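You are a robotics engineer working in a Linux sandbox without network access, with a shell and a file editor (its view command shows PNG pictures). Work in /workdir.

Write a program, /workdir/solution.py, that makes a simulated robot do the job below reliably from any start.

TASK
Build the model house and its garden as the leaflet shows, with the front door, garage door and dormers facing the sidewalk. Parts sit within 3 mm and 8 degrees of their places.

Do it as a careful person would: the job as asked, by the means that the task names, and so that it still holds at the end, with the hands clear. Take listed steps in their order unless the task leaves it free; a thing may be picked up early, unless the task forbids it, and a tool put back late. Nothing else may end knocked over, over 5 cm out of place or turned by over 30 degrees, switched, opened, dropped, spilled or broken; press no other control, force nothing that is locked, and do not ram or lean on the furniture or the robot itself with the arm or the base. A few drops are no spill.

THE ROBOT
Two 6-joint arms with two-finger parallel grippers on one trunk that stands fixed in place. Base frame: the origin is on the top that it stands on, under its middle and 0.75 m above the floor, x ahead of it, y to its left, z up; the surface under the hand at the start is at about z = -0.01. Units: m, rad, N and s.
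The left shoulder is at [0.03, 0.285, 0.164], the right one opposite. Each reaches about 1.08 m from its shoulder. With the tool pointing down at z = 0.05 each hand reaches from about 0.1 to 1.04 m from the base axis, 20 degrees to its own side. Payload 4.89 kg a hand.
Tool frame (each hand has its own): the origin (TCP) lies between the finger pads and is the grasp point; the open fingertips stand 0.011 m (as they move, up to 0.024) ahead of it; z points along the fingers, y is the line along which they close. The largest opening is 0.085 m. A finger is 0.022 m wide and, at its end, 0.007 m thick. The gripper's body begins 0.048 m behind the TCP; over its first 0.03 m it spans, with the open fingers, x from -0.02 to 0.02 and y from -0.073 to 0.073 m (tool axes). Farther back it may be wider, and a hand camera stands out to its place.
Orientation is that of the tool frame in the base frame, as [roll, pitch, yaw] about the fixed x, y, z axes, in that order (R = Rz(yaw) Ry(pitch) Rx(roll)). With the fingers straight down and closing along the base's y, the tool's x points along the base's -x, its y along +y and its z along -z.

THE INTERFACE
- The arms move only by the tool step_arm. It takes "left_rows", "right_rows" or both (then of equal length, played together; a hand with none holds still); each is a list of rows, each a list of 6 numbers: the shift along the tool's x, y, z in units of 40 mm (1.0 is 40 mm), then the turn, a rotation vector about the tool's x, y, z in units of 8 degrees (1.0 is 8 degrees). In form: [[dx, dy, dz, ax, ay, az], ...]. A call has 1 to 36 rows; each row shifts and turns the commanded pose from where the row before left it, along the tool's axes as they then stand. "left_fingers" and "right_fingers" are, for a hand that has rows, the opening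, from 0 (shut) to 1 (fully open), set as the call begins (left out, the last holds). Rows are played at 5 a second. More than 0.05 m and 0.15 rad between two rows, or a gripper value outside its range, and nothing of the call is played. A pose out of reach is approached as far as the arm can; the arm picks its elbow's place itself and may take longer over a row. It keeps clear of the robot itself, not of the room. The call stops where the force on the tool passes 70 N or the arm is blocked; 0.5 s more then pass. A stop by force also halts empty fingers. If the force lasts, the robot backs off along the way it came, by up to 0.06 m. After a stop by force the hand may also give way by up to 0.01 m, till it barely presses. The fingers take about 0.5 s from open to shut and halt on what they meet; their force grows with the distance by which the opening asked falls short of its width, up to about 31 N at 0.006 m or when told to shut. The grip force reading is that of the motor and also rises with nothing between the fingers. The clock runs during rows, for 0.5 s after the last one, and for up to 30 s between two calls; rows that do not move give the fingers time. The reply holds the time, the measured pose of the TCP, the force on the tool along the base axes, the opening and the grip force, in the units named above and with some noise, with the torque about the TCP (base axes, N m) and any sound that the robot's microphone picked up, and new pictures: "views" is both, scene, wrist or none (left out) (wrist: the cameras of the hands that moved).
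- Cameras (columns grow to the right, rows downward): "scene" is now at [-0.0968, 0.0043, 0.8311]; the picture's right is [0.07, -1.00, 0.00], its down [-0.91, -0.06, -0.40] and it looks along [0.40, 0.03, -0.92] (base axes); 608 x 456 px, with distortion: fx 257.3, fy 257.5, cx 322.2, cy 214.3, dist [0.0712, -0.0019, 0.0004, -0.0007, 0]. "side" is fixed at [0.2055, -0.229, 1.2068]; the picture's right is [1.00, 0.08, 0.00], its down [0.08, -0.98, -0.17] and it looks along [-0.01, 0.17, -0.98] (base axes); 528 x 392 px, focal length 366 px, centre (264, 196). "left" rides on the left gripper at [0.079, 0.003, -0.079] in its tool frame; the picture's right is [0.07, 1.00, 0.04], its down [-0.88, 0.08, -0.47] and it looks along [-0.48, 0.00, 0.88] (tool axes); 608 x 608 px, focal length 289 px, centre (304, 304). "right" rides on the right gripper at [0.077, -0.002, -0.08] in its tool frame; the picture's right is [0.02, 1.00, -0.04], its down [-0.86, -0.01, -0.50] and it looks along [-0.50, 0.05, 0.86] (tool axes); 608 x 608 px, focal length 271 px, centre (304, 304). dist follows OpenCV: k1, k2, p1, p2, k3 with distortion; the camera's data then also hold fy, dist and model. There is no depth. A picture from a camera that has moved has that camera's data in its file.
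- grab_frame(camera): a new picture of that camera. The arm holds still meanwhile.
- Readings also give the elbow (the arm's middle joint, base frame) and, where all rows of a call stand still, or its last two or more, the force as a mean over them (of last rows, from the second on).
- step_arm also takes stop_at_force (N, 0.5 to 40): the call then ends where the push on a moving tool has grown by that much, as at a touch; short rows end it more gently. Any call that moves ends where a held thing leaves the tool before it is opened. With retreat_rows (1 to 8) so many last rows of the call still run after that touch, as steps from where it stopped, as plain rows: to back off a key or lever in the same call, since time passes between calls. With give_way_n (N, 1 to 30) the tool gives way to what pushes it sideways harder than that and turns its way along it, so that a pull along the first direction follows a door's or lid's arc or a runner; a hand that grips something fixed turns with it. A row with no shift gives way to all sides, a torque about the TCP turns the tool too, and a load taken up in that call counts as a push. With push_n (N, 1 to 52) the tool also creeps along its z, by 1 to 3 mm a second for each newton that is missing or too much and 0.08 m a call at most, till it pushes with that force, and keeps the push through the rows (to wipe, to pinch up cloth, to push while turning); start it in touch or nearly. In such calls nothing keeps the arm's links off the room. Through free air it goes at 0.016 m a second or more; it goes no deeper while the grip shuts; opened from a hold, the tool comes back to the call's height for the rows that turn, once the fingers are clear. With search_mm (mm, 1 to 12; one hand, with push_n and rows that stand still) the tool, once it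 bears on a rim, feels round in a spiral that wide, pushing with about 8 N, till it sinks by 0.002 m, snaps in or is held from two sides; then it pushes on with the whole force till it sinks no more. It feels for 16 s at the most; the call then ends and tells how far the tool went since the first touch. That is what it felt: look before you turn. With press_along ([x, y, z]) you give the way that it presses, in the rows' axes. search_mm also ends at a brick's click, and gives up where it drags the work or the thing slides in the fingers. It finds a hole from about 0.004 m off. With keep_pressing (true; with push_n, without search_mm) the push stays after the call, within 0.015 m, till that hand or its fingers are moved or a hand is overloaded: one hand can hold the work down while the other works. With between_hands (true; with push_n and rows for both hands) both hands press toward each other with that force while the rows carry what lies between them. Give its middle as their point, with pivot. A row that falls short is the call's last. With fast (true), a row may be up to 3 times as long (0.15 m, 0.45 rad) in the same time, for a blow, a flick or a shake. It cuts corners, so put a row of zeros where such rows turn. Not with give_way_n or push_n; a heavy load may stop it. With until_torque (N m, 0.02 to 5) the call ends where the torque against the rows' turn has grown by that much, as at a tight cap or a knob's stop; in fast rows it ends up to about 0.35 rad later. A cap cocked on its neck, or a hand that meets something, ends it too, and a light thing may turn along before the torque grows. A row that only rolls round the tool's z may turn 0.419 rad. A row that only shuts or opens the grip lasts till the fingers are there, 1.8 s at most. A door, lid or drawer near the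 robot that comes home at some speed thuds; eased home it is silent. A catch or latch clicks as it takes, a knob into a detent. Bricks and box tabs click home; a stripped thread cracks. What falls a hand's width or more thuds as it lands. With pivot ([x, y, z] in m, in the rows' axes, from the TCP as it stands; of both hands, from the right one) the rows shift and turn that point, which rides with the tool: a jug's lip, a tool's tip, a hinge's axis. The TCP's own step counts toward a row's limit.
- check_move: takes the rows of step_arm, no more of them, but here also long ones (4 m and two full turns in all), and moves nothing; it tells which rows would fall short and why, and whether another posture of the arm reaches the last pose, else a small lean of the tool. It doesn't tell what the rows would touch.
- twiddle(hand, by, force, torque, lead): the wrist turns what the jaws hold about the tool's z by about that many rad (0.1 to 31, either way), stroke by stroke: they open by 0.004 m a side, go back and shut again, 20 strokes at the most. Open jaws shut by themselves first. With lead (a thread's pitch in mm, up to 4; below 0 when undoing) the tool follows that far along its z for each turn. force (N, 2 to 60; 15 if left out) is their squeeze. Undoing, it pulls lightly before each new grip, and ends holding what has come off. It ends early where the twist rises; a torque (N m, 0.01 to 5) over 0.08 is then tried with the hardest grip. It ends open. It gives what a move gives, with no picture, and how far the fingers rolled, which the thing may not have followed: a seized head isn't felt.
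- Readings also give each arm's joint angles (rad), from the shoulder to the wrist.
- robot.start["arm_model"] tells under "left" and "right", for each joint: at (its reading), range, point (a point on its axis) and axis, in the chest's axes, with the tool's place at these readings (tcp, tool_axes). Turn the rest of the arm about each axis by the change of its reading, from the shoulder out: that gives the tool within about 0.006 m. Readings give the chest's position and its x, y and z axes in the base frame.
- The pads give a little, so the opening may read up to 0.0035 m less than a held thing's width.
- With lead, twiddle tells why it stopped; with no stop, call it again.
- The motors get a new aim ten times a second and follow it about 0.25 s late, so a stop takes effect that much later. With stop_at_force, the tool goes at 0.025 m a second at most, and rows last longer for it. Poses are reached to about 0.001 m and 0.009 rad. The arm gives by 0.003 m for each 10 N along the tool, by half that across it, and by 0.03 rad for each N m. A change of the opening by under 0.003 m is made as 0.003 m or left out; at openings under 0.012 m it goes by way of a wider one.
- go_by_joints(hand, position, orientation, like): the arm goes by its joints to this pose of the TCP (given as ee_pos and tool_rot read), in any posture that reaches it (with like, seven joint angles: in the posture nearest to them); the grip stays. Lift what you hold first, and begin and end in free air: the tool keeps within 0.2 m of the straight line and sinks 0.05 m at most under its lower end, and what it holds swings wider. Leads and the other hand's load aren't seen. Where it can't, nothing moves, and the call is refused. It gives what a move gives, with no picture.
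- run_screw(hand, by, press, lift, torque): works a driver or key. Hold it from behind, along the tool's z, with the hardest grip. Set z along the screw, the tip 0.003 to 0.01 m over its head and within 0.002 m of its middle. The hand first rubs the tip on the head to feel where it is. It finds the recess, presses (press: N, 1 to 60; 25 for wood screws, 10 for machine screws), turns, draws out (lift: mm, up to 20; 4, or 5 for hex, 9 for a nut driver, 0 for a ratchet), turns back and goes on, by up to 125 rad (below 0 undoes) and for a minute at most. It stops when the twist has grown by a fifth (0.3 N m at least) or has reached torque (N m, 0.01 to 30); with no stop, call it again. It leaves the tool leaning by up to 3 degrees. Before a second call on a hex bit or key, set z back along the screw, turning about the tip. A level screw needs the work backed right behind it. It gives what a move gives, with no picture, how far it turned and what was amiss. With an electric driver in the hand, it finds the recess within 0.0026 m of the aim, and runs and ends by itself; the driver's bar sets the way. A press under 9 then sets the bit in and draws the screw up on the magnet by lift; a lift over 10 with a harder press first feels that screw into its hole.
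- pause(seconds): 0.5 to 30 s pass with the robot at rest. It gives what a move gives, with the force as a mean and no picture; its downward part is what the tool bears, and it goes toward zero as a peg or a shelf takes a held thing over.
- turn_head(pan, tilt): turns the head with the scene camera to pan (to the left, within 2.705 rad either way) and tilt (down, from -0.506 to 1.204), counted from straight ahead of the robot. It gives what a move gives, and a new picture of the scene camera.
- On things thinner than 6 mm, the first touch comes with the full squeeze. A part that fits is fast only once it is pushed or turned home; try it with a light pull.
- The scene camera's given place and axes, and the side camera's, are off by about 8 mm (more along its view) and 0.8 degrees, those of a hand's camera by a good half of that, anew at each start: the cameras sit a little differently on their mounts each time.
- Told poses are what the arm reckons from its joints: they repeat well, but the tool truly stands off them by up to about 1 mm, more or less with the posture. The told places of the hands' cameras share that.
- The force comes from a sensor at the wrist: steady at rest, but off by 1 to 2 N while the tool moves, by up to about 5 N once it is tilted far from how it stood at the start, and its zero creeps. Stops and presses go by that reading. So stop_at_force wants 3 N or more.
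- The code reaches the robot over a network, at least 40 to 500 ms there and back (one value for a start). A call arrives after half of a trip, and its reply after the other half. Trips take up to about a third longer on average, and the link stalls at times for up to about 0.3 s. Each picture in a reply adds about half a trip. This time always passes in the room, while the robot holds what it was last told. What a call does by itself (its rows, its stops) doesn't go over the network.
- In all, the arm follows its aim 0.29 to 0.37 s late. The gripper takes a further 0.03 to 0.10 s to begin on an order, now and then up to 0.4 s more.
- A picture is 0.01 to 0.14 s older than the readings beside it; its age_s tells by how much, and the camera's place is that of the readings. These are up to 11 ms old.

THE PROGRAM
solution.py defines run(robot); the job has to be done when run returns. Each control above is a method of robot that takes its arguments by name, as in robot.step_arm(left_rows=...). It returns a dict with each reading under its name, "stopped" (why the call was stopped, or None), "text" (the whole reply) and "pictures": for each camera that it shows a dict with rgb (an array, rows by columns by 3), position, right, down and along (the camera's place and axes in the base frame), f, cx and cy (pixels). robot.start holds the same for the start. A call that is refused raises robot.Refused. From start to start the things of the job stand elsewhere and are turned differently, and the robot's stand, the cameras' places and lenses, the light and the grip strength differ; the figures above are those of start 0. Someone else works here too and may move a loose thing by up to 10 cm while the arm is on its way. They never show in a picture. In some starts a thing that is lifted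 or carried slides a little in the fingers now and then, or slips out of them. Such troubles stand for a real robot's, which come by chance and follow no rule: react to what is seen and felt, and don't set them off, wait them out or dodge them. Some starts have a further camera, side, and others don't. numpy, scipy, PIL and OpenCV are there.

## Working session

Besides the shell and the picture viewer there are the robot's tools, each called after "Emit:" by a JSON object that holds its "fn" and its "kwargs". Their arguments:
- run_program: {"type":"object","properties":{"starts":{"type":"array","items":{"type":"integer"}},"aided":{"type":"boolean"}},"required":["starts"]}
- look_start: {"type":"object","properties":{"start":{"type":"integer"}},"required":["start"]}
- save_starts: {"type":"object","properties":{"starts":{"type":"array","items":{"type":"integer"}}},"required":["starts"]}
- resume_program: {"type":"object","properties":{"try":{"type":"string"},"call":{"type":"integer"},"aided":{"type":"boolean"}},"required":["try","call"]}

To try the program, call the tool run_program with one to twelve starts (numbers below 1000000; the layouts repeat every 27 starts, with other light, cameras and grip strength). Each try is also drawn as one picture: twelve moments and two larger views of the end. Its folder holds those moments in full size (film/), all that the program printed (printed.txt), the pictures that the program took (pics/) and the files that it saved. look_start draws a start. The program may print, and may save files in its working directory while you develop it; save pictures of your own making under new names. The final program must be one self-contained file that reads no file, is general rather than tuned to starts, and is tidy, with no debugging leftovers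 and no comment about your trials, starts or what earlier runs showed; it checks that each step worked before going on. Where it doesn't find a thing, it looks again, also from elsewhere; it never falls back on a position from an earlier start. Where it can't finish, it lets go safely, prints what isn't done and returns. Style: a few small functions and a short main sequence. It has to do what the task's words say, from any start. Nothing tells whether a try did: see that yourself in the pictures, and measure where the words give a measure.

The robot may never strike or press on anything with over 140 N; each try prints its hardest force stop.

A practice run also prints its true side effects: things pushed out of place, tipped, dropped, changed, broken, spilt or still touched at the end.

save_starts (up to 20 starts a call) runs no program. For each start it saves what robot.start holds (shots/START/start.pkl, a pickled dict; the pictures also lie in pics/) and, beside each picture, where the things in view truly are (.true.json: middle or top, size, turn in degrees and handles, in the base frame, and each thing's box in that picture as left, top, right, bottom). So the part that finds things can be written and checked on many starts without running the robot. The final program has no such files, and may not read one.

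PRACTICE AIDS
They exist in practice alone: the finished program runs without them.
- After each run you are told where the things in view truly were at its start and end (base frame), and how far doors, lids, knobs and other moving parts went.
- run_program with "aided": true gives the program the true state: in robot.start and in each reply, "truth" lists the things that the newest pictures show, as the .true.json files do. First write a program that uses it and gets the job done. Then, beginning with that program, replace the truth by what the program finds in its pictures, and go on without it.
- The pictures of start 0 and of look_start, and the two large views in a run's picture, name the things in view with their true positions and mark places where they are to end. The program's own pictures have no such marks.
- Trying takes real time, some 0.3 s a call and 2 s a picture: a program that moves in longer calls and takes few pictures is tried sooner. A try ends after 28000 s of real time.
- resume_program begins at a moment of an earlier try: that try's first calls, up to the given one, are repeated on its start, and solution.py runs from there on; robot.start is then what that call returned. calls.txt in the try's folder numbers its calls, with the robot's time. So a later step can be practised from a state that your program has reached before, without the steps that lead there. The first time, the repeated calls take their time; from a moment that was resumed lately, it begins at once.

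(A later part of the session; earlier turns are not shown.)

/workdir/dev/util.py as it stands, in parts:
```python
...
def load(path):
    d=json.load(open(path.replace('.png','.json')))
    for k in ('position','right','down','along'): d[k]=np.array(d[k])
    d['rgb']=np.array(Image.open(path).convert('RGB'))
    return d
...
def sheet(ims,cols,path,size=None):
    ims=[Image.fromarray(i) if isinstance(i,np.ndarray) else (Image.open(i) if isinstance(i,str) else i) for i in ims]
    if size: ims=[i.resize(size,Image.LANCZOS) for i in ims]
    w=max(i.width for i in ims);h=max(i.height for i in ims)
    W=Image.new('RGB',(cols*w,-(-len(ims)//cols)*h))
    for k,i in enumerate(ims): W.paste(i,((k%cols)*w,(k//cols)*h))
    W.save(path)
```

View /workdir/view/leaf.png

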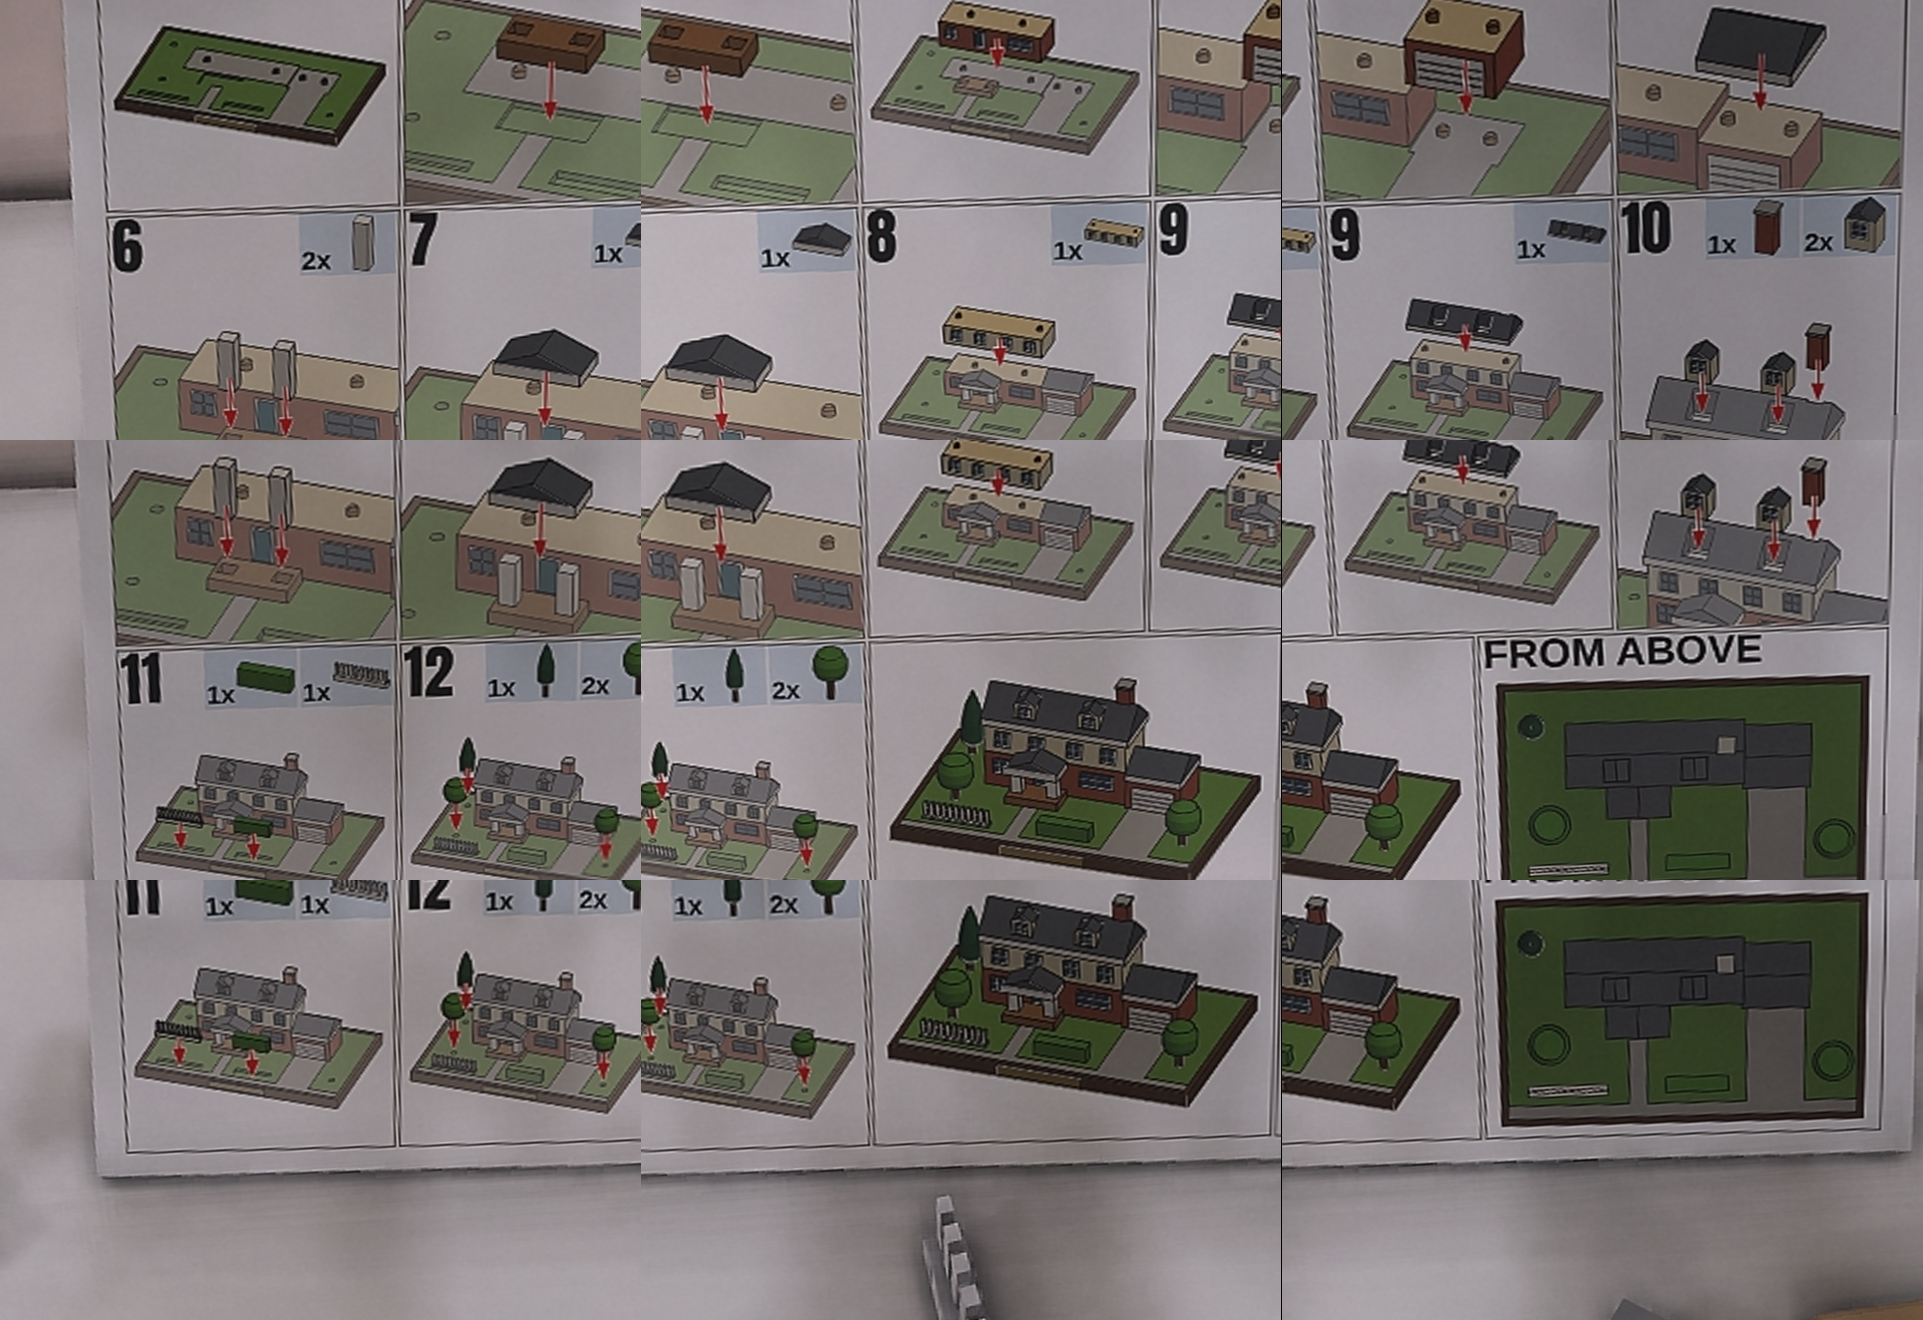

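View /workdir/view/a.png

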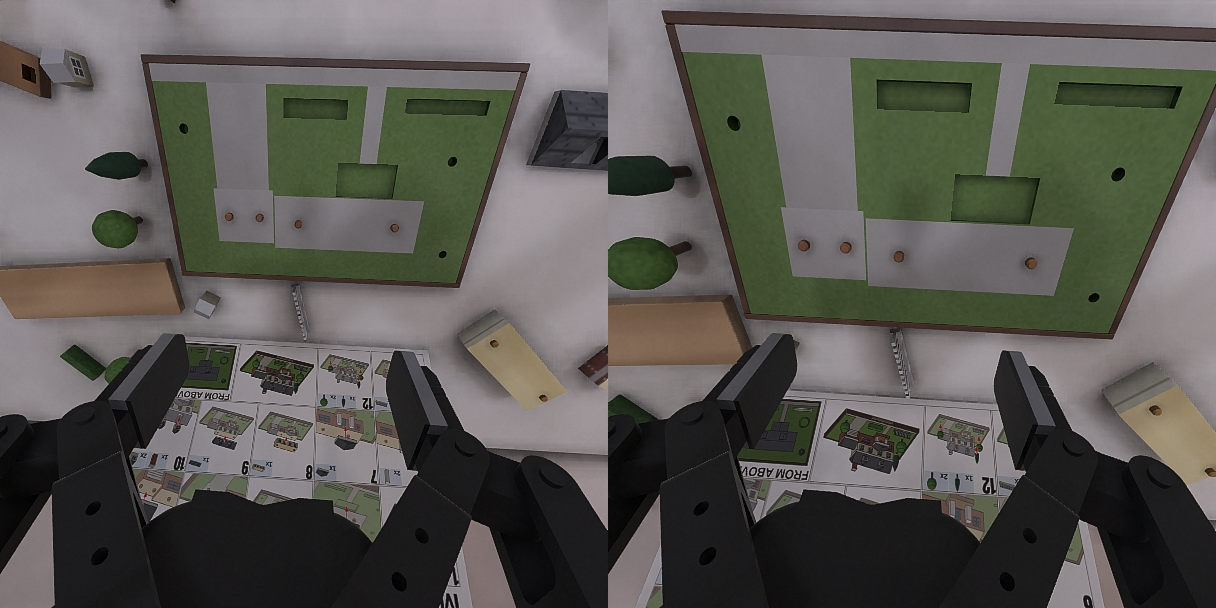

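```bash
cd /workdir
cat > dev/explore_base.py <<'EOF'
import numpy as np, time, pickle
from scipy.spatial.transform import Rotation as Rot
DOWN=np.diag([-1.,1.,-1.])
def Rz(a): return Rot.from_rotvec([0,0,a]).as_matrix()
def Ry(a): return Rot.from_rotvec([0,a,0]).as_matrix()
def Rx(a): return Rot.from_rotvec([a,0,0]).as_matrix()
rad=np.radians
def unit(v): return v/np.linalg.norm(v)
SIDE={'left':1,'right':-1}
def wrist_axis(h,p,z):
    s=SIDE[h];W=p-.242*z-[.06,.42*s,.164]
    a=np.arctan2(W[1],W[0])+s*np.arcsin(min(1,.134/np.hypot(W[0],W[1])))
    return unit(np.cross(z,[-np.sin(a),np.cos(a),0]))
def roll(h,p,R):
    u=wrist_axis(h,p,R[:,2]);return np.arctan2(np.cross(u,-R[:,0])@-R[:,2],-u@R[:,0])
def frame(h,p,z,r):
    x=-Rot.from_rotvec(-z*r).apply(wrist_axis(h,p,z));return np.c_[x,np.cross(z,x),z]
def tip(w): return np.sqrt(.0575**2-(w/2-.0057)**2)-.033
class Bot:
    def __init__(s,robot): s.r=robot; s.o=robot.start; s.log=[]
    def pose(s,h): return np.array(s.o[h+'_ee_pos']),Rot.from_euler('xyz',s.o[h+'_tool_rot']).as_matrix()
    def rows(s,h,p,R,step=.04,turn=.12):
        p0,R0=s.pose(h);p=np.array(p,float);r0,r1=roll(h,p0,R0),np.clip(roll(h,p,R),-3.02,3.02)
        n=1
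        while True:
            P=[(p0+(p-p0)*t,frame(h,p0+(p-p0)*t,unit(R0[:,2]*(1-t)+R[:,2]*t),r0+(r1-r0)*t)) for t in np.linspace(0,1,n+1)]
            out=np.array([[*(a[1].T@(b[0]-a[0])),*Rot.from_matrix(a[1].T@b[1]).as_rotvec()] for a,b in zip(P,P[1:])])
            m=max(np.linalg.norm(out[:,:3],axis=1).max()/step,np.linalg.norm(out[:,3:],axis=1).max()/turn,abs(r1-r0)/n/.3)
            if m<=1: break
            n=max(n+1,int(n*m))
        return (out/([.04]*3+[rad(8)]*3)).tolist()
    def move(s,h,p,R=None,fingers=None,step=.04,quiet=False,**kw):
        if R is None: R=s.pose(h)[1]
        rows=s.rows(h,p,R,step)
        for i in range(0,len(rows),36):
            a={h+'_rows':rows[i:i+36]}
            if fingers is not None: a[h+'_fingers']=float(np.clip(fingers/.085,0,1))
            s.o=s.r.step_arm(**a,**kw)
            if s.o['stopped']: break
        q,Q=s.pose(h)
        print(h,'t',s.o['time'],'to',np.round(p,4),'err',np.round((q-p)*1000,1),np.round(Rot.from_matrix(Q@R.T).as_rotvec(),4),s.o['stopped'],'roll %.3f'%roll(h,q,Q),s.o[h+'_joint angles'][-1],s.o[h+'_force'],s.o[h+'_width'],s.o[h+'_grip_force'],s.extra())
        return np.linalg.norm(q-p)<.004
    def extra(s):
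        return {k:v for k,v in s.o.items() if k not in s.r.start and 'allow a turn' not in k}
    def grab(s,h,tag=''):
        s.o=s.r.pause(seconds=.5)
        o=s.r.grab_frame(camera=h);p=dict(o['pictures'][h]);p['tag']=tag;p['hand']=h;p['truth']=o.get('truth')
        p['obs']={k:v for k,v in s.o.items() if k not in('pictures','truth','text')};s.log.append(p);return p
    def save(s): pickle.dump(s.log,open('log.pkl','wb'))
CAM=np.array([.079,0,-.079])
def aim(target,yaw,tilt,dist,off=15,side=0):
    R=Rz(rad(yaw))@Rx(rad(side))@Ry(-rad(tilt))@DOWN
    d=R@[-np.sin(rad(off)),0,np.cos(rad(off))]
    return np.array(target)-d*dist-R@CAM,R
PARK={'left':[.42,.55,.30],'right':[.42,-.55,.30]}
EOF
cat dev/explore_base.py > solution.py; cat >> solution.py <<'EOF'
def run(robot):
    t0=time.time()
    b=Bot(robot)
    truth=robot.start['truth']
    for h in SIDE:
        p,R=b.pose(h);b.move(h,[p[0],p[1],.33]);b.move(h,PARK[h],DOWN)
    c=np.array([.33,.02,0])
    for h in SIDE:
        b.move(h,[.35,.1*SIDE[h],.3],DOWN)
        for yaw,tilt,side,dist in [(0,0,0,.32),(0,0,0,.22),(80,0,0,.3),(80,20,0,.27),(0,25,0,.27),(0,-25,0,.3),(0,0,25,.3),(0,0,-25,.3),(-90,0,0,.3),(-90,20,0,.27),(-180,0,0,.3),(-180,0,0,.22)]:
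            b.move(h,*aim(c,yaw*SIDE[h],tilt,dist,12,side));b.grab(h,'plate')
        if h=='left':
            for dx in (-.05,.04):
                for dy in (-.09,0,.1):
                    b.move(h,*aim(c+[dx,dy,0],0,0,.155,12));b.grab(h,'plate')
        b.move(h,[.35,.1*SIDE[h],.3],DOWN)
        b.move(h,PARK[h],DOWN)
    print('real',time.time()-t0)
    # the right gripper seen from the left hand
    b.move('left',*aim([.35,-.1,.3],-90,70,.27,20))
    for yaw,w in ((0,.085),(90,.085),(90,.05),(90,.015),(-90,.015)):
        b.move('right',[.35,-.1,.24],Rz(rad(yaw))@DOWN,fingers=w);b.move('right',[.35,-.1,.24]);b.grab('left','gripper')
    b.move('right',PARK['right'],DOWN,fingers=.085)
    b.move('left',*aim([0,-.1,.15],-150,60,.5,15));b.grab('left','post')
    b.move('left',PARK['left'],DOWN)
    b.move('right',*aim([.62,0,.1],80,40,.5,15));b.grab('right','leaflet')
    b.move('right',PARK['right'],DOWN)
    b.grab('scene','scene')
    print('real',time.time()-t0)
    b.save()
EOF
```

```text
(no output)
```

Emit:
{"fn": "run_program", "kwargs": {"starts": [0], "aided": true}}

```text
start 0: the program ran to its end; ended at 254 s after 133 calls; force stops 0; side effects: none; picture: runs/004_start0/film.png
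truly, at the start (base frame, m): brick ground floor middle [0.048, 0.241, 0.015], turned 140.0 degrees; upper floor middle [0.522, 0.295, 0.01], turned 49.0 degrees; main roof middle [0.247, 0.305, 0.009], turned 90.0 degrees; dormer middle [0.465, -0.126, 0.007], turned -26.0 degrees; dormer middle [0.222, -0.229, 0.007], turned -176.0 degrees; chimney middle [0.16, -0.129, 0.01], turned 148.0 degrees; brick garage middle [0.522, 0.446, 0.012], turned 66.0 degrees; garage roof middle [0.253, 0.517, 0.004], turned -107.0 degrees; porch deck middle [0.221, -0.288, -0.003], turned -108.0 degrees; porch roof middle [0.257, -0.441, 0.001], turned 174.0 degrees; porch column middle [0.35, -0.48, 0.012], turned -49.0 degrees; porch column middle [0.383, -0.402, 0.012], turned 7.0 degrees; round model tree middle [0.361, -0.2, 0.024], turned -34.0 degrees; round model tree middle [0.562, -0.245, 0.024], turned -120.0 degrees; model cypress middle [0.299, -0.182, 0.036], turned 148.0 degrees; model hedge middle [0.585, -0.332, 0.002], turned 39.0 degrees
truly, at the end (base frame, m): brick ground floor middle [0.048, 0.241, 0.015], turned 140.0 degrees; upper floor middle [0.522, 0.295, 0.01], turned 49.0 degrees; main roof middle [0.247, 0.305, 0.009], turned 90.0 degrees; dormer middle [0.465, -0.126, 0.007], turned -26.0 degrees; dormer middle [0.222, -0.229, 0.007], turned -176.0 degrees; chimney middle [0.16, -0.129, 0.01], turned 148.0 degrees; brick garage middle [0.522, 0.446, 0.012], turned 66.0 degrees; garage roof middle [0.253, 0.517, 0.004], turned -107.0 degrees; porch deck middle [0.221, -0.288, -0.003], turned -108.0 degrees; porch roof middle [0.257, -0.441, 0.001], turned 174.0 degrees; porch column middle [0.35, -0.48, 0.012], turned -49.0 degrees; porch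 column middle [0.383, -0.402, 0.012], turned 7.0 degrees; round model tree middle [0.361, -0.2, 0.024], turned -34.0 degrees; round model tree middle [0.562, -0.245, 0.024], turned -120.0 degrees; model cypress middle [0.299, -0.182, 0.036], turned 148.0 degrees; model hedge middle [0.585, -0.332, 0.002], turned 39.0 degrees
ight t 174.6 to [ 0.35 -0.1   0.3 ] err [-0.4 -0.5  1.1] [ 0.0066 -0.002  -0.0056] None roll -0.521 0.52 [-0.1, 0.3, -0.9] 0.0852 0.0 {}
right t 178.2 to [ 0.42 -0.55  0.3 ] err [0.9 0.1 1.4] [0.0016 0.007  0.0036] None roll 0.704 -0.703 [0.2, -0.2, -0.6] 0.0852 0.1 {}
real 119.20470666885376
left t 188.2 to [0.35   0.0687 0.3472] err [-0.5 -0.  -1. ] [ 0.0067  0.0054 -0.0044] None roll -1.678 -1.679 [1.2, 1.8, -0.4] 0.0852 0.0 {}
right t 192.0 to [ 0.35 -0.1   0.24] err [ 0.6  0.3 -1.3] [-0.0086 -0.007  -0.0006] None roll -0.526 0.525 [-0.2, -0.5, -0.4] 0.0852 0.1 {}
right t 193.3 to [ 0.35 -0.1   0.24] err [ 1.  -0.7 -0.1] [0.003  0.002  0.0002] None roll -0.521 0.52 [0.0, -0.2, -0.3] 0.0852 0.1 {}
right t 199.4 to [ 0.35 -0.1   0.24] err [-0.7 -0.1  0. ] [-0.     -0.0036 -0.0002] None roll 1.050 -1.049 [-0.1, -0.3, -0.2] 0.0852 0.1 {}
right t 200.9 to [ 0.35 -0.1   0.24] err [0.3 0.1 0.1] [-0.     0.    -0.002] None roll 1.049 -1.049 [0.1, -0.3, 0.0] 0.0852 0.0 {}
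right t 205.2 to [ 0.35 -0.1   0.24] err [-0.6  0.1 -0.2] [ 0.      0.0046 -0.0022] None roll 1.050 -1.051 [0.1, -0.3, -0.5] 0.05 0.1 {}
right t 206.5 to [ 0.35 -0.1   0.24] err [ 0.3  0.2 -0.2] [0. 0. 0.] None roll 1.051 -1.052 [-0.2, -0.2, -0.6] 0.05 0.0 {}
right t 210.7 to [ 0.35 -0.1   0.24] err [ 0.3 -0.2  0.9] [ 0.     -0.0006  0.0038] None roll 1.056 -1.056 [-0.3, -0.4, -0.5] 0.0152 0.1 {}
right t 212.1 to [ 0.35 -0.1   0.24] err [-0.5 -0.1 -0.4] [0. 0. 0.] None roll 1.055 -1.054 [-0.1, -0.4, -0.6] 0.0152 0.1 {}
right t 220.8 to [ 0.35 -0.1   0.24] err [-0.5 -0.1 -1.1] [-0.      0.0004  0.0032] None roll -2.087 2.086 [-0.1, -0.5, -0.6] 0.0152 0.2 {}
right t 222.2 to [ 0.35 -0.1   0.24] err [0.6 0.1 0. ] [0.    0.    0.002] None roll -2.084 2.084 [0.0, -0.4, -0.3] 0.0152 0.0 {}
right t 228.8 to [ 0.42 -0.55  0.3 ] err [-2.2 -0.2 -0.1] [ 0.0036 -0.002  -0.0066] None roll 0.705 -0.705 [-0.4, -0.1, -0.3] 0.0852 0.0 {}
left t 232.2 to [0.3248 0.0875 0.3083] err [-0.3 -0.1 -0.3] [-0.0006 -0.0006 -0.0002] None roll -2.725 -2.724 [1.2, -0.1, -0.9] 0.0852 0.1 {}
left t 241.2 to [0.42 0.55 0.3 ] err [ 0.4  0.  -0.4] [-0.0036 -0.002  -0.0006] None roll -0.707 -0.705 [0.4, -0.8, -0.5] 0.0852 0.0 {}
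right t 245.2 to [ 0.5682 -0.2937  0.3771] err [-0.8  0.3  0.1] [-0.0019  0.0016  0.0064] None roll 1.788 -1.789 [0.1, 0.2, -0.9] 0.0852 0.2 {}
right t 251.3 to [ 0.42 -0.55  0.3 ] err [-0.7  0.8 -0.5] [ 0.0036 -0.002  -0.0006] None roll 0.706 -0.707 [0.2, 0.1, -0.5] 0.0852 0.0 {}
real 168.7080020904541
```

```bash
cd /workdir/dev && python3 -c "
from util import *
from scipy.spatial.transform import Rotation as Rot
L=pickle.load(open('../runs/004_start0/log.pkl','rb'))
np.set_printoptions(precision=4,suppress=True,linewidth=200)
for p in L[:6]+L[18:22]:
    h=p['hand'];o=p['obs'];R=Rot.from_euler('xyz',o[h+'_tool_rot']).as_matrix();t=np.array(o[h+'_ee_pos'])
    C=np.c_[p['right'],p['down'],p['along']]
    print(h,t,R.T@(p['position']-t),Rot.from_matrix(R.T@C).as_rotvec(),p['age_s'])
for p in L:
    if p['tag']=='gripper': print(p['obs']['right_ee_pos'],p['obs']['right_tool_rot'])
sheet([p['rgb'][::-1,::-1] for p in L if p['tag'] in('gripper','post','leaflet')]+[L[-1]['rgb']],4,'../view/a.png',(480,480))
"; head -12 ../runs/004_start0/printed.txt | cut -c1-100
```

```text
left [0.3425 0.0191 0.2342] [ 0.0787  0.0044 -0.0784] [-0.3655 -0.4045  1.459 ] 0.129
left [0.3631 0.0209 0.1361] [ 0.0782  0.0042 -0.0784] [-0.3653 -0.4042  1.4591] 0.119
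left [0.3338 0.0358 0.2139] [ 0.0787  0.0041 -0.0784] [-0.3653 -0.4034  1.4588] 0.107
left [ 0.3223 -0.0212  0.1821] [ 0.0785  0.0043 -0.0784] [-0.3659 -0.4033  1.4591] 0.12
left [0.2726 0.0197 0.1777] [ 0.0788  0.0042 -0.0787] [-0.3645 -0.4045  1.4591] 0.097
left [0.4353 0.0205 0.1872] [ 0.0785  0.0044 -0.0786] [-0.3655 -0.4034  1.4592] 0.111
right [0.3427 0.0207 0.2341] [ 0.0768 -0.0019 -0.0812] [-0.4499 -0.3735  1.5247] 0.116
right [0.3638 0.0208 0.1371] [ 0.0768 -0.0018 -0.0808] [-0.4494 -0.3748  1.5255] 0.132
right [0.3328 0.0038 0.2146] [ 0.0768 -0.0019 -0.0806] [-0.4514 -0.3745  1.525 ] 0.117
right [0.3227 0.061  0.1819] [ 0.0772 -0.0021 -0.0805] [-0.4538 -0.3748  1.5233] 0.1
[0.351, -0.1007, 0.2398] [-3.136, 0.005, -3.142]
[0.3503, -0.0999, 0.2401] [-3.138, 0.0, -1.573]
[0.3503, -0.0998, 0.2398] [3.137, 0.0, -1.573]
[0.3495, -0.1001, 0.2396] [-3.141, 0.0, -1.567]
[0.3506, -0.0999, 0.24] [3.142, 0.0, 1.576]
left t 1.4 to [0.5322 0.1768 0.33  ] err [ 0.2 -0.1 -0.2] [0. 0. 0.] None roll 0.221 0.222 [-0.2, 0.
left t 4.5 to [0.42 0.55 0.3 ] err [-0.2 -0.4 -0.2] [-0.0016 -0.003   0.0006] None roll -0.705 -0.70
right t 5.9 to [ 0.5809 -0.4435  0.33  ] err [0.1 0.1 0.2] [-0.0022 -0.     -0.    ] None roll 0.305
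right t 8.2 to [ 0.42 -0.55  0.3 ] err [ 0.2  0.6 -0.1] [ 0.0006 -0.002   0.0016] None roll 0.705 -0
left t 11.8 to [0.35 0.1  0.3 ] err [-0.6  0.5  0.5] [ 0.0056 -0.002   0.0016] None roll 0.524 0.524
left t 13.7 to [0.3425 0.02   0.234 ] err [ 0.  -1.1  0.1] [-0.0056  0.004  -0.0036] None roll 0.673
left t 17.8 to [0.3633 0.02   0.1362] err [-0.1  0.9 -0.1] [0.0016 0.002  0.0016] None roll 0.652 0.
left t 23.6 to [0.3329 0.0364 0.2144] err [ 0.8 -0.5 -0.3] [-0.0026 -0.0032 -0.0037] None roll 2.056
left t 27.6 to [ 0.3227 -0.0212  0.1818] err [-0.2  0.1  0.6] [ 0.0016 -0.0018  0.0008] None roll 2.
left t 33.4 to [0.2725 0.02   0.1774] err [ 0.1 -0.3  0.4] [0.0033 0.0033 0.0021] None roll 0.929 0.
left t 38.3 to [0.4357 0.02   0.1873] err [-0.3  0.5 -0.2] [-0.0078 -0.0023  0.0042] None roll 0.440
left t 42.8 to [ 0.3466 -0.0706  0.1944] err [ 0.2  0.2 -0.3] [ 0.0013 -0.002  -0.0066] None roll 0.
```

View /workdir/view/a.png

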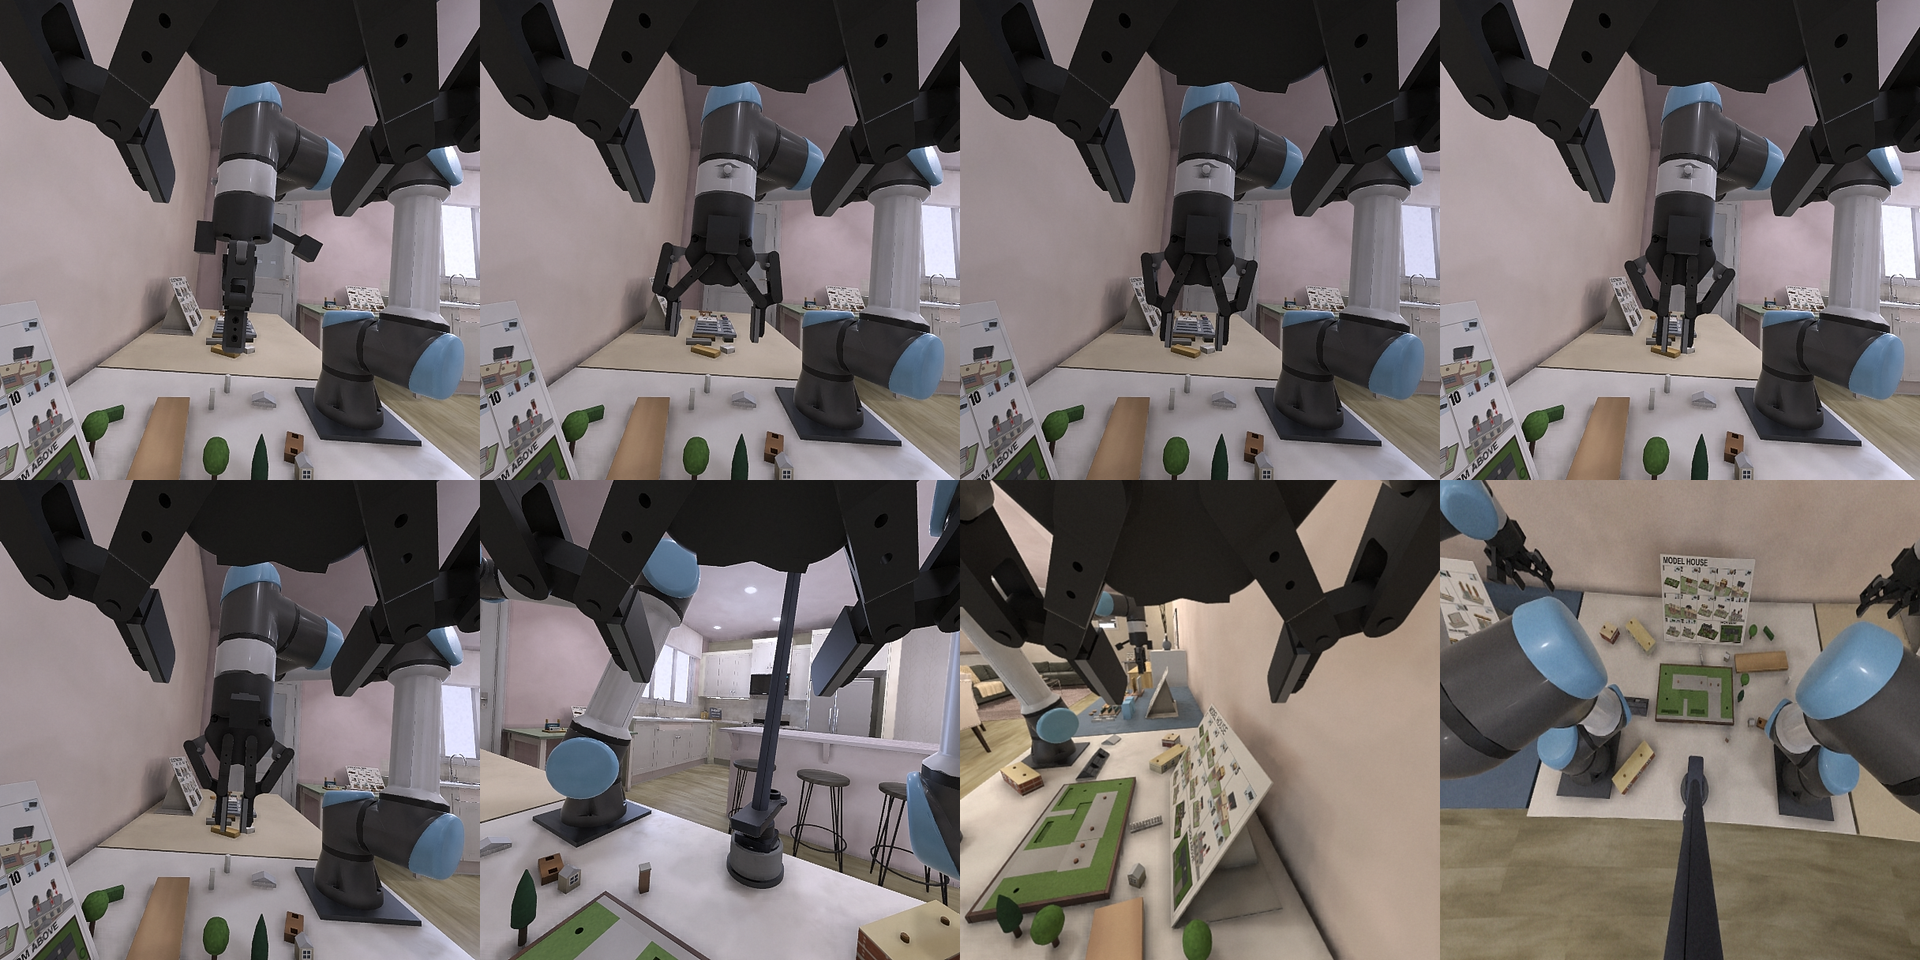

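```bash
cd /workdir && sed -i "s/        print(h,'t',s.o/        say(h,'t',s.o/" dev/explore_base.py && cat >> dev/explore_base.py <<'EOF'
def say(*a): print(*a,file=open('log.txt','a'))
EOF
cat dev/explore_base.py > solution.py; cat >> solution.py <<'EOF'
def run(robot):
    b=Bot(robot)
    truth=robot.start['truth']
    for h in SIDE:
        p,R=b.pose(h);b.move(h,[p[0],p[1],.33]);b.move(h,PARK[h],DOWN)
    h='left'
    def rd(tag,o): say(tag,o['time'],o['left_ee_pos'],o['left_tool_rot'],o['left_joint angles']);b.o=o
    for i in range(4): rd('pause',robot.pause(seconds=.5))
    for i in range(4): rd('zero',robot.step_arm(left_rows=[[0]*6]))
    for i in range(6): rd('+.3y',robot.step_arm(left_rows=[[0,.3/40,0,0,0,0]]))
    for i in range(6): rd('-.3y',robot.step_arm(left_rows=[[0,-.3/40,0,0,0,0]]))
    for i in range(6): rd('-.3x',robot.step_arm(left_rows=[[.3/40,0,0,0,0,0]]))
    for i in range(6): rd('-5z',robot.step_arm(left_rows=[[0,0,5/40,0,0,0]]))
    for i in range(2): rd('pause',robot.pause(seconds=.5))
    names=set()
    fence=dict(name='fence',centre=[.475,.025,.002],size=[.076,.011,.025],yaw=5,foot_top_z=[-.01,.015])
    for t in truth[1:][::-1]:
        if t['name'] in names: continue
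        if t['name']=='round model tree' and t['centre'][0]>.5: continue
        names.add(t['name']);say('=====',t['name'])
        c=np.array(t['centre']);h='left' if c[1]>0 else 'right';g='right' if h=='left' else 'left';s=SIDE[h]
        w=t['size'][1];yaw=t['yaw']
        if t['name']=='dormer': yaw+=90;w=t['size'][0]
        if 'tree' in t['name'] or 'cypress' in t['name']: yaw=0
        yaw=(yaw+90)%180-90
        R=Rz(rad(yaw))@DOWN
        z0,z1=t['foot_top_z'];zt=max(z0+.003,z1-(.05 if 'cypress' in t['name'] else .026 if 'tree' in t['name'] else .036 if 'roof' in t['name'] else .022))
        z=zt+tip(w)
        b.move(h,[c[0],c[1],.22],R,fingers=.085);b.grab(h,t['name']+':high')
        if not b.move(h,[c[0],c[1],.12],R): b.move(h,PARK[h],DOWN);continue
        b.grab(h,t['name']+':hover')
        b.move(h,[c[0],c[1],.12],R,fingers=w+.02)
        b.move(h,[c[0],c[1],z],R,step=.015);b.grab(h,t['name']+':open')
        b.move(h,[c[0],c[1],z],R,fingers=0)
        b.move(h,[c[0],c[1],.22],R);b.grab(h,t['name']+':held')
        S=np.array([.36,.06*s,.26]);mid=S+[0,0,c[2]-z]
        b.move(h,S,DOWN)
        d=.2 if t['size'][0]>.1 else .17
        b.move(g,*aim(mid,90*s,70,d+.05,10))
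        b.move(g,*aim(mid,90*s,70,d,10))
        for a in (-20,-110,160,70):
            b.move(h,S,Rz(rad(-a*s))@DOWN);b.grab(g,t['name']+':side')
        T=Rx(rad(-75*s))
        S2=mid-T@[0,0,c[2]-z]
        for a in (70,-10):
            b.move(h,S2,T@Rz(rad(-a*s))@DOWN);b.grab(g,t['name']+':under')
        b.move(h,S,DOWN)
        b.move(g,[.4,-.3*s,.33],DOWN)
        b.move(h,[c[0],c[1],.22],R)
        b.move(h,[c[0],c[1],z+.01],R,step=.02)
        b.move(h,[c[0],c[1],z-.003],R,stop_at_force=4,step=.002)
        b.move(h,b.pose(h)[0],R,fingers=w+.02)
        b.move(h,[c[0],c[1],.22],R,step=.02)
    b.save()
EOF
```

```text
(no output)
```

Emit:
{"fn": "run_program", "kwargs": {"starts": [0], "aided": true}}

```text
start 0: the program ran to its end; ended at 1095 s after 482 calls; force stops 0; side effects: none; picture: runs/005_start0/film.png
truly, at the start (base frame, m): brick ground floor middle [0.048, 0.241, 0.015], turned 140.0 degrees; upper floor middle [0.522, 0.295, 0.01], turned 49.0 degrees; main roof middle [0.247, 0.305, 0.009], turned 90.0 degrees; dormer middle [0.465, -0.126, 0.007], turned -26.0 degrees; dormer middle [0.222, -0.229, 0.007], turned -176.0 degrees; chimney middle [0.16, -0.129, 0.01], turned 148.0 degrees; brick garage middle [0.522, 0.446, 0.012], turned 66.0 degrees; garage roof middle [0.253, 0.517, 0.004], turned -107.0 degrees; porch deck middle [0.221, -0.288, -0.003], turned -108.0 degrees; porch roof middle [0.257, -0.441, 0.001], turned 174.0 degrees; porch column middle [0.35, -0.48, 0.012], turned -49.0 degrees; porch column middle [0.383, -0.402, 0.012], turned 7.0 degrees; round model tree middle [0.361, -0.2, 0.024], turned -34.0 degrees; round model tree middle [0.562, -0.245, 0.024], turned -120.0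 degrees; model cypress middle [0.299, -0.182, 0.036], turned 148.0 degrees; model hedge middle [0.585, -0.332, 0.002], turned 39.0 degrees
truly, at the end (base frame, m): brick ground floor middle [0.048, 0.241, 0.015], turned 140.0 degrees; upper floor middle [0.522, 0.295, 0.01], turned 49.0 degrees; main roof middle [0.247, 0.305, 0.009], turned 90.0 degrees; dormer middle [0.465, -0.126, 0.007], turned -26.0 degrees; dormer middle [0.222, -0.229, 0.007], turned -176.0 degrees; chimney middle [0.159, -0.129, 0.01], turned 148.0 degrees; brick garage middle [0.522, 0.446, 0.012], turned 66.0 degrees; garage roof middle [0.253, 0.517, 0.004], turned -107.0 degrees; porch deck middle [0.221, -0.288, -0.003], turned -108.0 degrees; porch roof middle [0.257, -0.441, 0.001], turned 174.0 degrees; porch column middle [0.35, -0.48, 0.012], turned -49.0 degrees; porch column middle [0.383, -0.402, 0.012], turned 7.0 degrees; round model tree middle [0.362, -0.2, 0.024], turned -34.0 degrees; round model tree middle [0.562, -0.245, 0.024], turned -120.0 degrees; model cypress middle [0.299, -0.183, 0.036], turned 147.0 degrees; model hedge middle [0.585, -0.332, 0.002], turned 39.0 degrees
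```

```bash
cd /workdir/dev && sed -n 5,38p ../runs/005_start0/log.txt | cut -c1-66; grep -A7 "===== porch column" ../runs/005_start0/log.txt | tail -3;  grep -v None ../runs/005_start0/log.txt | grep roll | head -3; grep -B2 -A0 "===== porch roof" ../runs/005_start0/log.txt;  python3 -c "
from util import *
L=pickle.load(open('../runs/005_start0/log.pkl','rb'))
names=list(dict.fromkeys(p['tag'].split(':')[0] for p in L))
for n in names:
    p=[p for p in L if p['tag']==n+':held']
    if p: p=p[0];print(n,p['obs'][p['hand']+'_width'],p['obs'][p['hand']+'_grip_force'],p['obs'][p['hand']+'_force'])
ims=[]
for p in L:
    if p['hand']=='left' and p['tag'].split(':')[1] in('side','under'):
        ims.append(p['rgb'][::-1,::-1][330:490,225:385])
sheet(ims,6,'../view/a.png',(240,240))
ims=[]
for p in L:
    if p['hand']=='right' and p['tag'].split(':')[1] in('side','under'):
        ims.append(p['rgb'][::-1,::-1][300:530,175:455])
sheet(ims,6,'../view/b.png',(322,264))
"
```

```text
pause 9.7 [0.4199, 0.5497, 0.2998] [3.141, 0.002, -3.141] [-0.705,
pause 11.2 [0.4199, 0.5497, 0.2998] [3.141, 0.002, -3.141] [-0.705
pause 12.8 [0.4199, 0.5497, 0.2998] [3.141, 0.002, -3.141] [-0.705
pause 14.3 [0.4199, 0.5497, 0.2998] [3.141, 0.002, -3.141] [-0.705
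zero 15.6 [0.4199, 0.5497, 0.2998] [3.141, 0.002, -3.141] [-0.705,
zero 17.1 [0.4199, 0.5497, 0.2998] [3.141, 0.002, -3.141] [-0.705,
zero 18.4 [0.4199, 0.5497, 0.2998] [3.141, 0.002, -3.141] [-0.705,
zero 19.8 [0.4199, 0.5497, 0.2998] [3.141, 0.002, -3.141] [-0.705,
+.3y 21.2 [0.4199, 0.5497, 0.2998] [3.141, 0.002, -3.141] [-0.705,
+.3y 22.6 [0.4198, 0.5507, 0.2997] [3.141, 0.002, -3.141] [-0.707,
+.3y 24.0 [0.4198, 0.5507, 0.2996] [3.141, 0.002, -3.141] [-0.707,
+.3y 25.4 [0.4198, 0.5507, 0.2996] [3.141, 0.002, -3.141] [-0.707,
+.3y 26.8 [0.4197, 0.5516, 0.2998] [3.141, 0.002, -3.141] [-0.709,
+.3y 28.2 [0.4197, 0.5517, 0.2998] [3.141, 0.002, -3.141] [-0.709,
-.3y 29.6 [0.4197, 0.5517, 0.2998] [3.141, 0.002, -3.141] [-0.709,
-.3y 30.9 [0.42, 0.5508, 0.2996] [3.14, 0.002, 3.141] [-0.707, -0.
-.3y 32.3 [0.42, 0.5512, 0.2996] [-3.142, 0.002, 3.141] [-0.707, -
-.3y 33.7 [0.4197, 0.5502, 0.2997] [3.14, 0.002, 3.141] [-0.705, -
-.3y 35.1 [0.4197, 0.5502, 0.2997] [-3.142, 0.002, 3.141] [-0.705,
-.3y 36.4 [0.4197, 0.5501, 0.2997] [-3.142, 0.002, 3.141] [-0.705,
-.3x 37.9 [0.4197, 0.5502, 0.2997] [3.14, 0.002, 3.141] [-0.705, -
-.3x 39.3 [0.4197, 0.5501, 0.2997] [-3.142, 0.002, 3.141] [-0.705,
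-.3x 40.6 [0.4189, 0.5501, 0.2996] [-3.142, 0.002, 3.141] [-0.707,
-.3x 42.0 [0.4189, 0.5502, 0.2996] [-3.142, 0.002, 3.141] [-0.707,
-.3x 43.4 [0.4189, 0.5502, 0.2996] [-3.142, 0.002, 3.141] [-0.707,
-.3x 44.8 [0.4178, 0.55, 0.2998] [-3.142, 0.002, 3.141] [-0.709, -
-5z 46.2 [0.418, 0.5501, 0.2948] [-3.142, 0.002, 3.141] [-0.709, -
-5z 47.5 [0.4177, 0.55, 0.2898] [-3.142, 0.002, 3.141] [-0.709, -0
-5z 48.9 [0.418, 0.5499, 0.2846] [-3.142, 0.002, 3.141] [-0.709, -
-5z 50.3 [0.4179, 0.5499, 0.2797] [-3.142, 0.002, 3.141] [-0.709, 
-5z 51.7 [0.4179, 0.5498, 0.2748] [-3.142, 0.002, 3.141] [-0.709, 
-5z 53.1 [0.4181, 0.5498, 0.2691] [-3.142, 0.002, 3.141] [-0.709, 
pause 54.6 [0.4181, 0.5498, 0.2693] [-3.142, 0.002, 3.141] [-0.709
pause 56.0 [0.4181, 0.5498, 0.2693] [3.14, 0.002, 3.141] [-0.709, 
right t 368.5 to [ 0.383  -0.402   0.0355] err [ 0.1  0.2 -0.3] [-0.0011 -0.0042  0.0014] None roll 0.495 -0.494 [0.1, 0.0, 0.0] 0.0116 30.6 {}
right t 370.7 to [ 0.383 -0.402  0.22 ] err [ 0.1 -0.4  0.7] [0.003  0.0054 0.0014] None roll 0.497 -0.497 [0.0, -0.1, -0.5] 0.0116 30.5 {}
right t 376.0 to [ 0.36 -0.06  0.26] err [ 0.4 -0.1 -0.6] [-0.0036  0.001   0.0006] None roll -0.586 0.586 [-0.3, -0.1, -0.5] 0.0116 30.7 {}
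right t 154.6 to [ 0.585  -0.332   0.0145] err [0.5 0.2 3. ] [0.0003 0.0003 0.0049] stopped in row 7 (right hand): the force on the tool changed by as much as was asked; the commanded pose now lies on the row's line, as far along as the tool got roll 0.774 -0.773 [-0.2, -0.1, 0.2] 0.0148 30.3 {'stopped in row 7 (right hand)': "the force on the tool changed by as much as was asked; the commanded pose now lies on the row's line, as far along as the tool got"}
right t 250.8 to [ 0.299  -0.182   0.0522] err [ 0.4 -0.3  3.5] [-0.0006 -0.005  -0.0006] stopped in row 8 (right hand): the force on the tool changed by as much as was asked; the commanded pose now lies on the row's line, as far along as the tool got roll -0.376 0.375 [0.1, 0.0, 0.3] 0.0232 30.8 {'stopped in row 8 (right hand)': "the force on the tool changed by as much as was asked; the commanded pose now lies on the row's line, as far along as the tool got"}
right t 345.9 to [ 0.361  -0.2     0.0519] err [0.7 0.4 2.6] [-0.0016 -0.002   0.0006] stopped in row 7 (right hand): the force on the tool changed by as much as was asked; the commanded pose now lies on the row's line, as far along as the tool got roll -0.265 0.265 [0.1, 0.5, 0.6] 0.038 31.0 {'stopped in row 7 (right hand)': "the force on the tool changed by as much as was asked; the commanded pose now lies on the row's line, as far along as the tool got"}
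right t 446.4 to [ 0.3824 -0.402   0.0351] err [ 0.1 -0.1  0. ] [0.0036 0.0004 0.0014] None roll 0.499 -0.499 [-0.2, -0.2, -0.5] 0.0324 0.0 {}
right t 449.6 to [ 0.383 -0.402  0.22 ] err [ 0.8 -0.8  0.4] [ 0.0018 -0.0018  0.0014] None roll 0.498 -0.499 [-0.2, -0.2, -0.9] 0.0324 0.0 {}
===== porch roof
model hedge 0.0148 30.5 [0.1, 0.0, -0.5]
model cypress 0.0232 30.1 [-0.1, -0.2, -1.0]
round model tree 0.038 30.7 [0.0, -0.3, -0.7]
porch column 0.0116 31.2 [-0.1, -0.1, -0.8]
garage roof 0.0 24.1 [0.2, -0.2, -0.4]
brick garage 0.0568 30.0 [0.4, -0.2, -1.1]
chimney 0.0164 30.6 [-0.4, 0.1, -0.9]
dormer 0.0232 30.3 [0.0, 0.2, -0.7]
main roof 0.0 24.8 [0.1, -0.6, 0.2]
upper floor 0.0572 31.0 [0.1, -0.2, -1.8]
```

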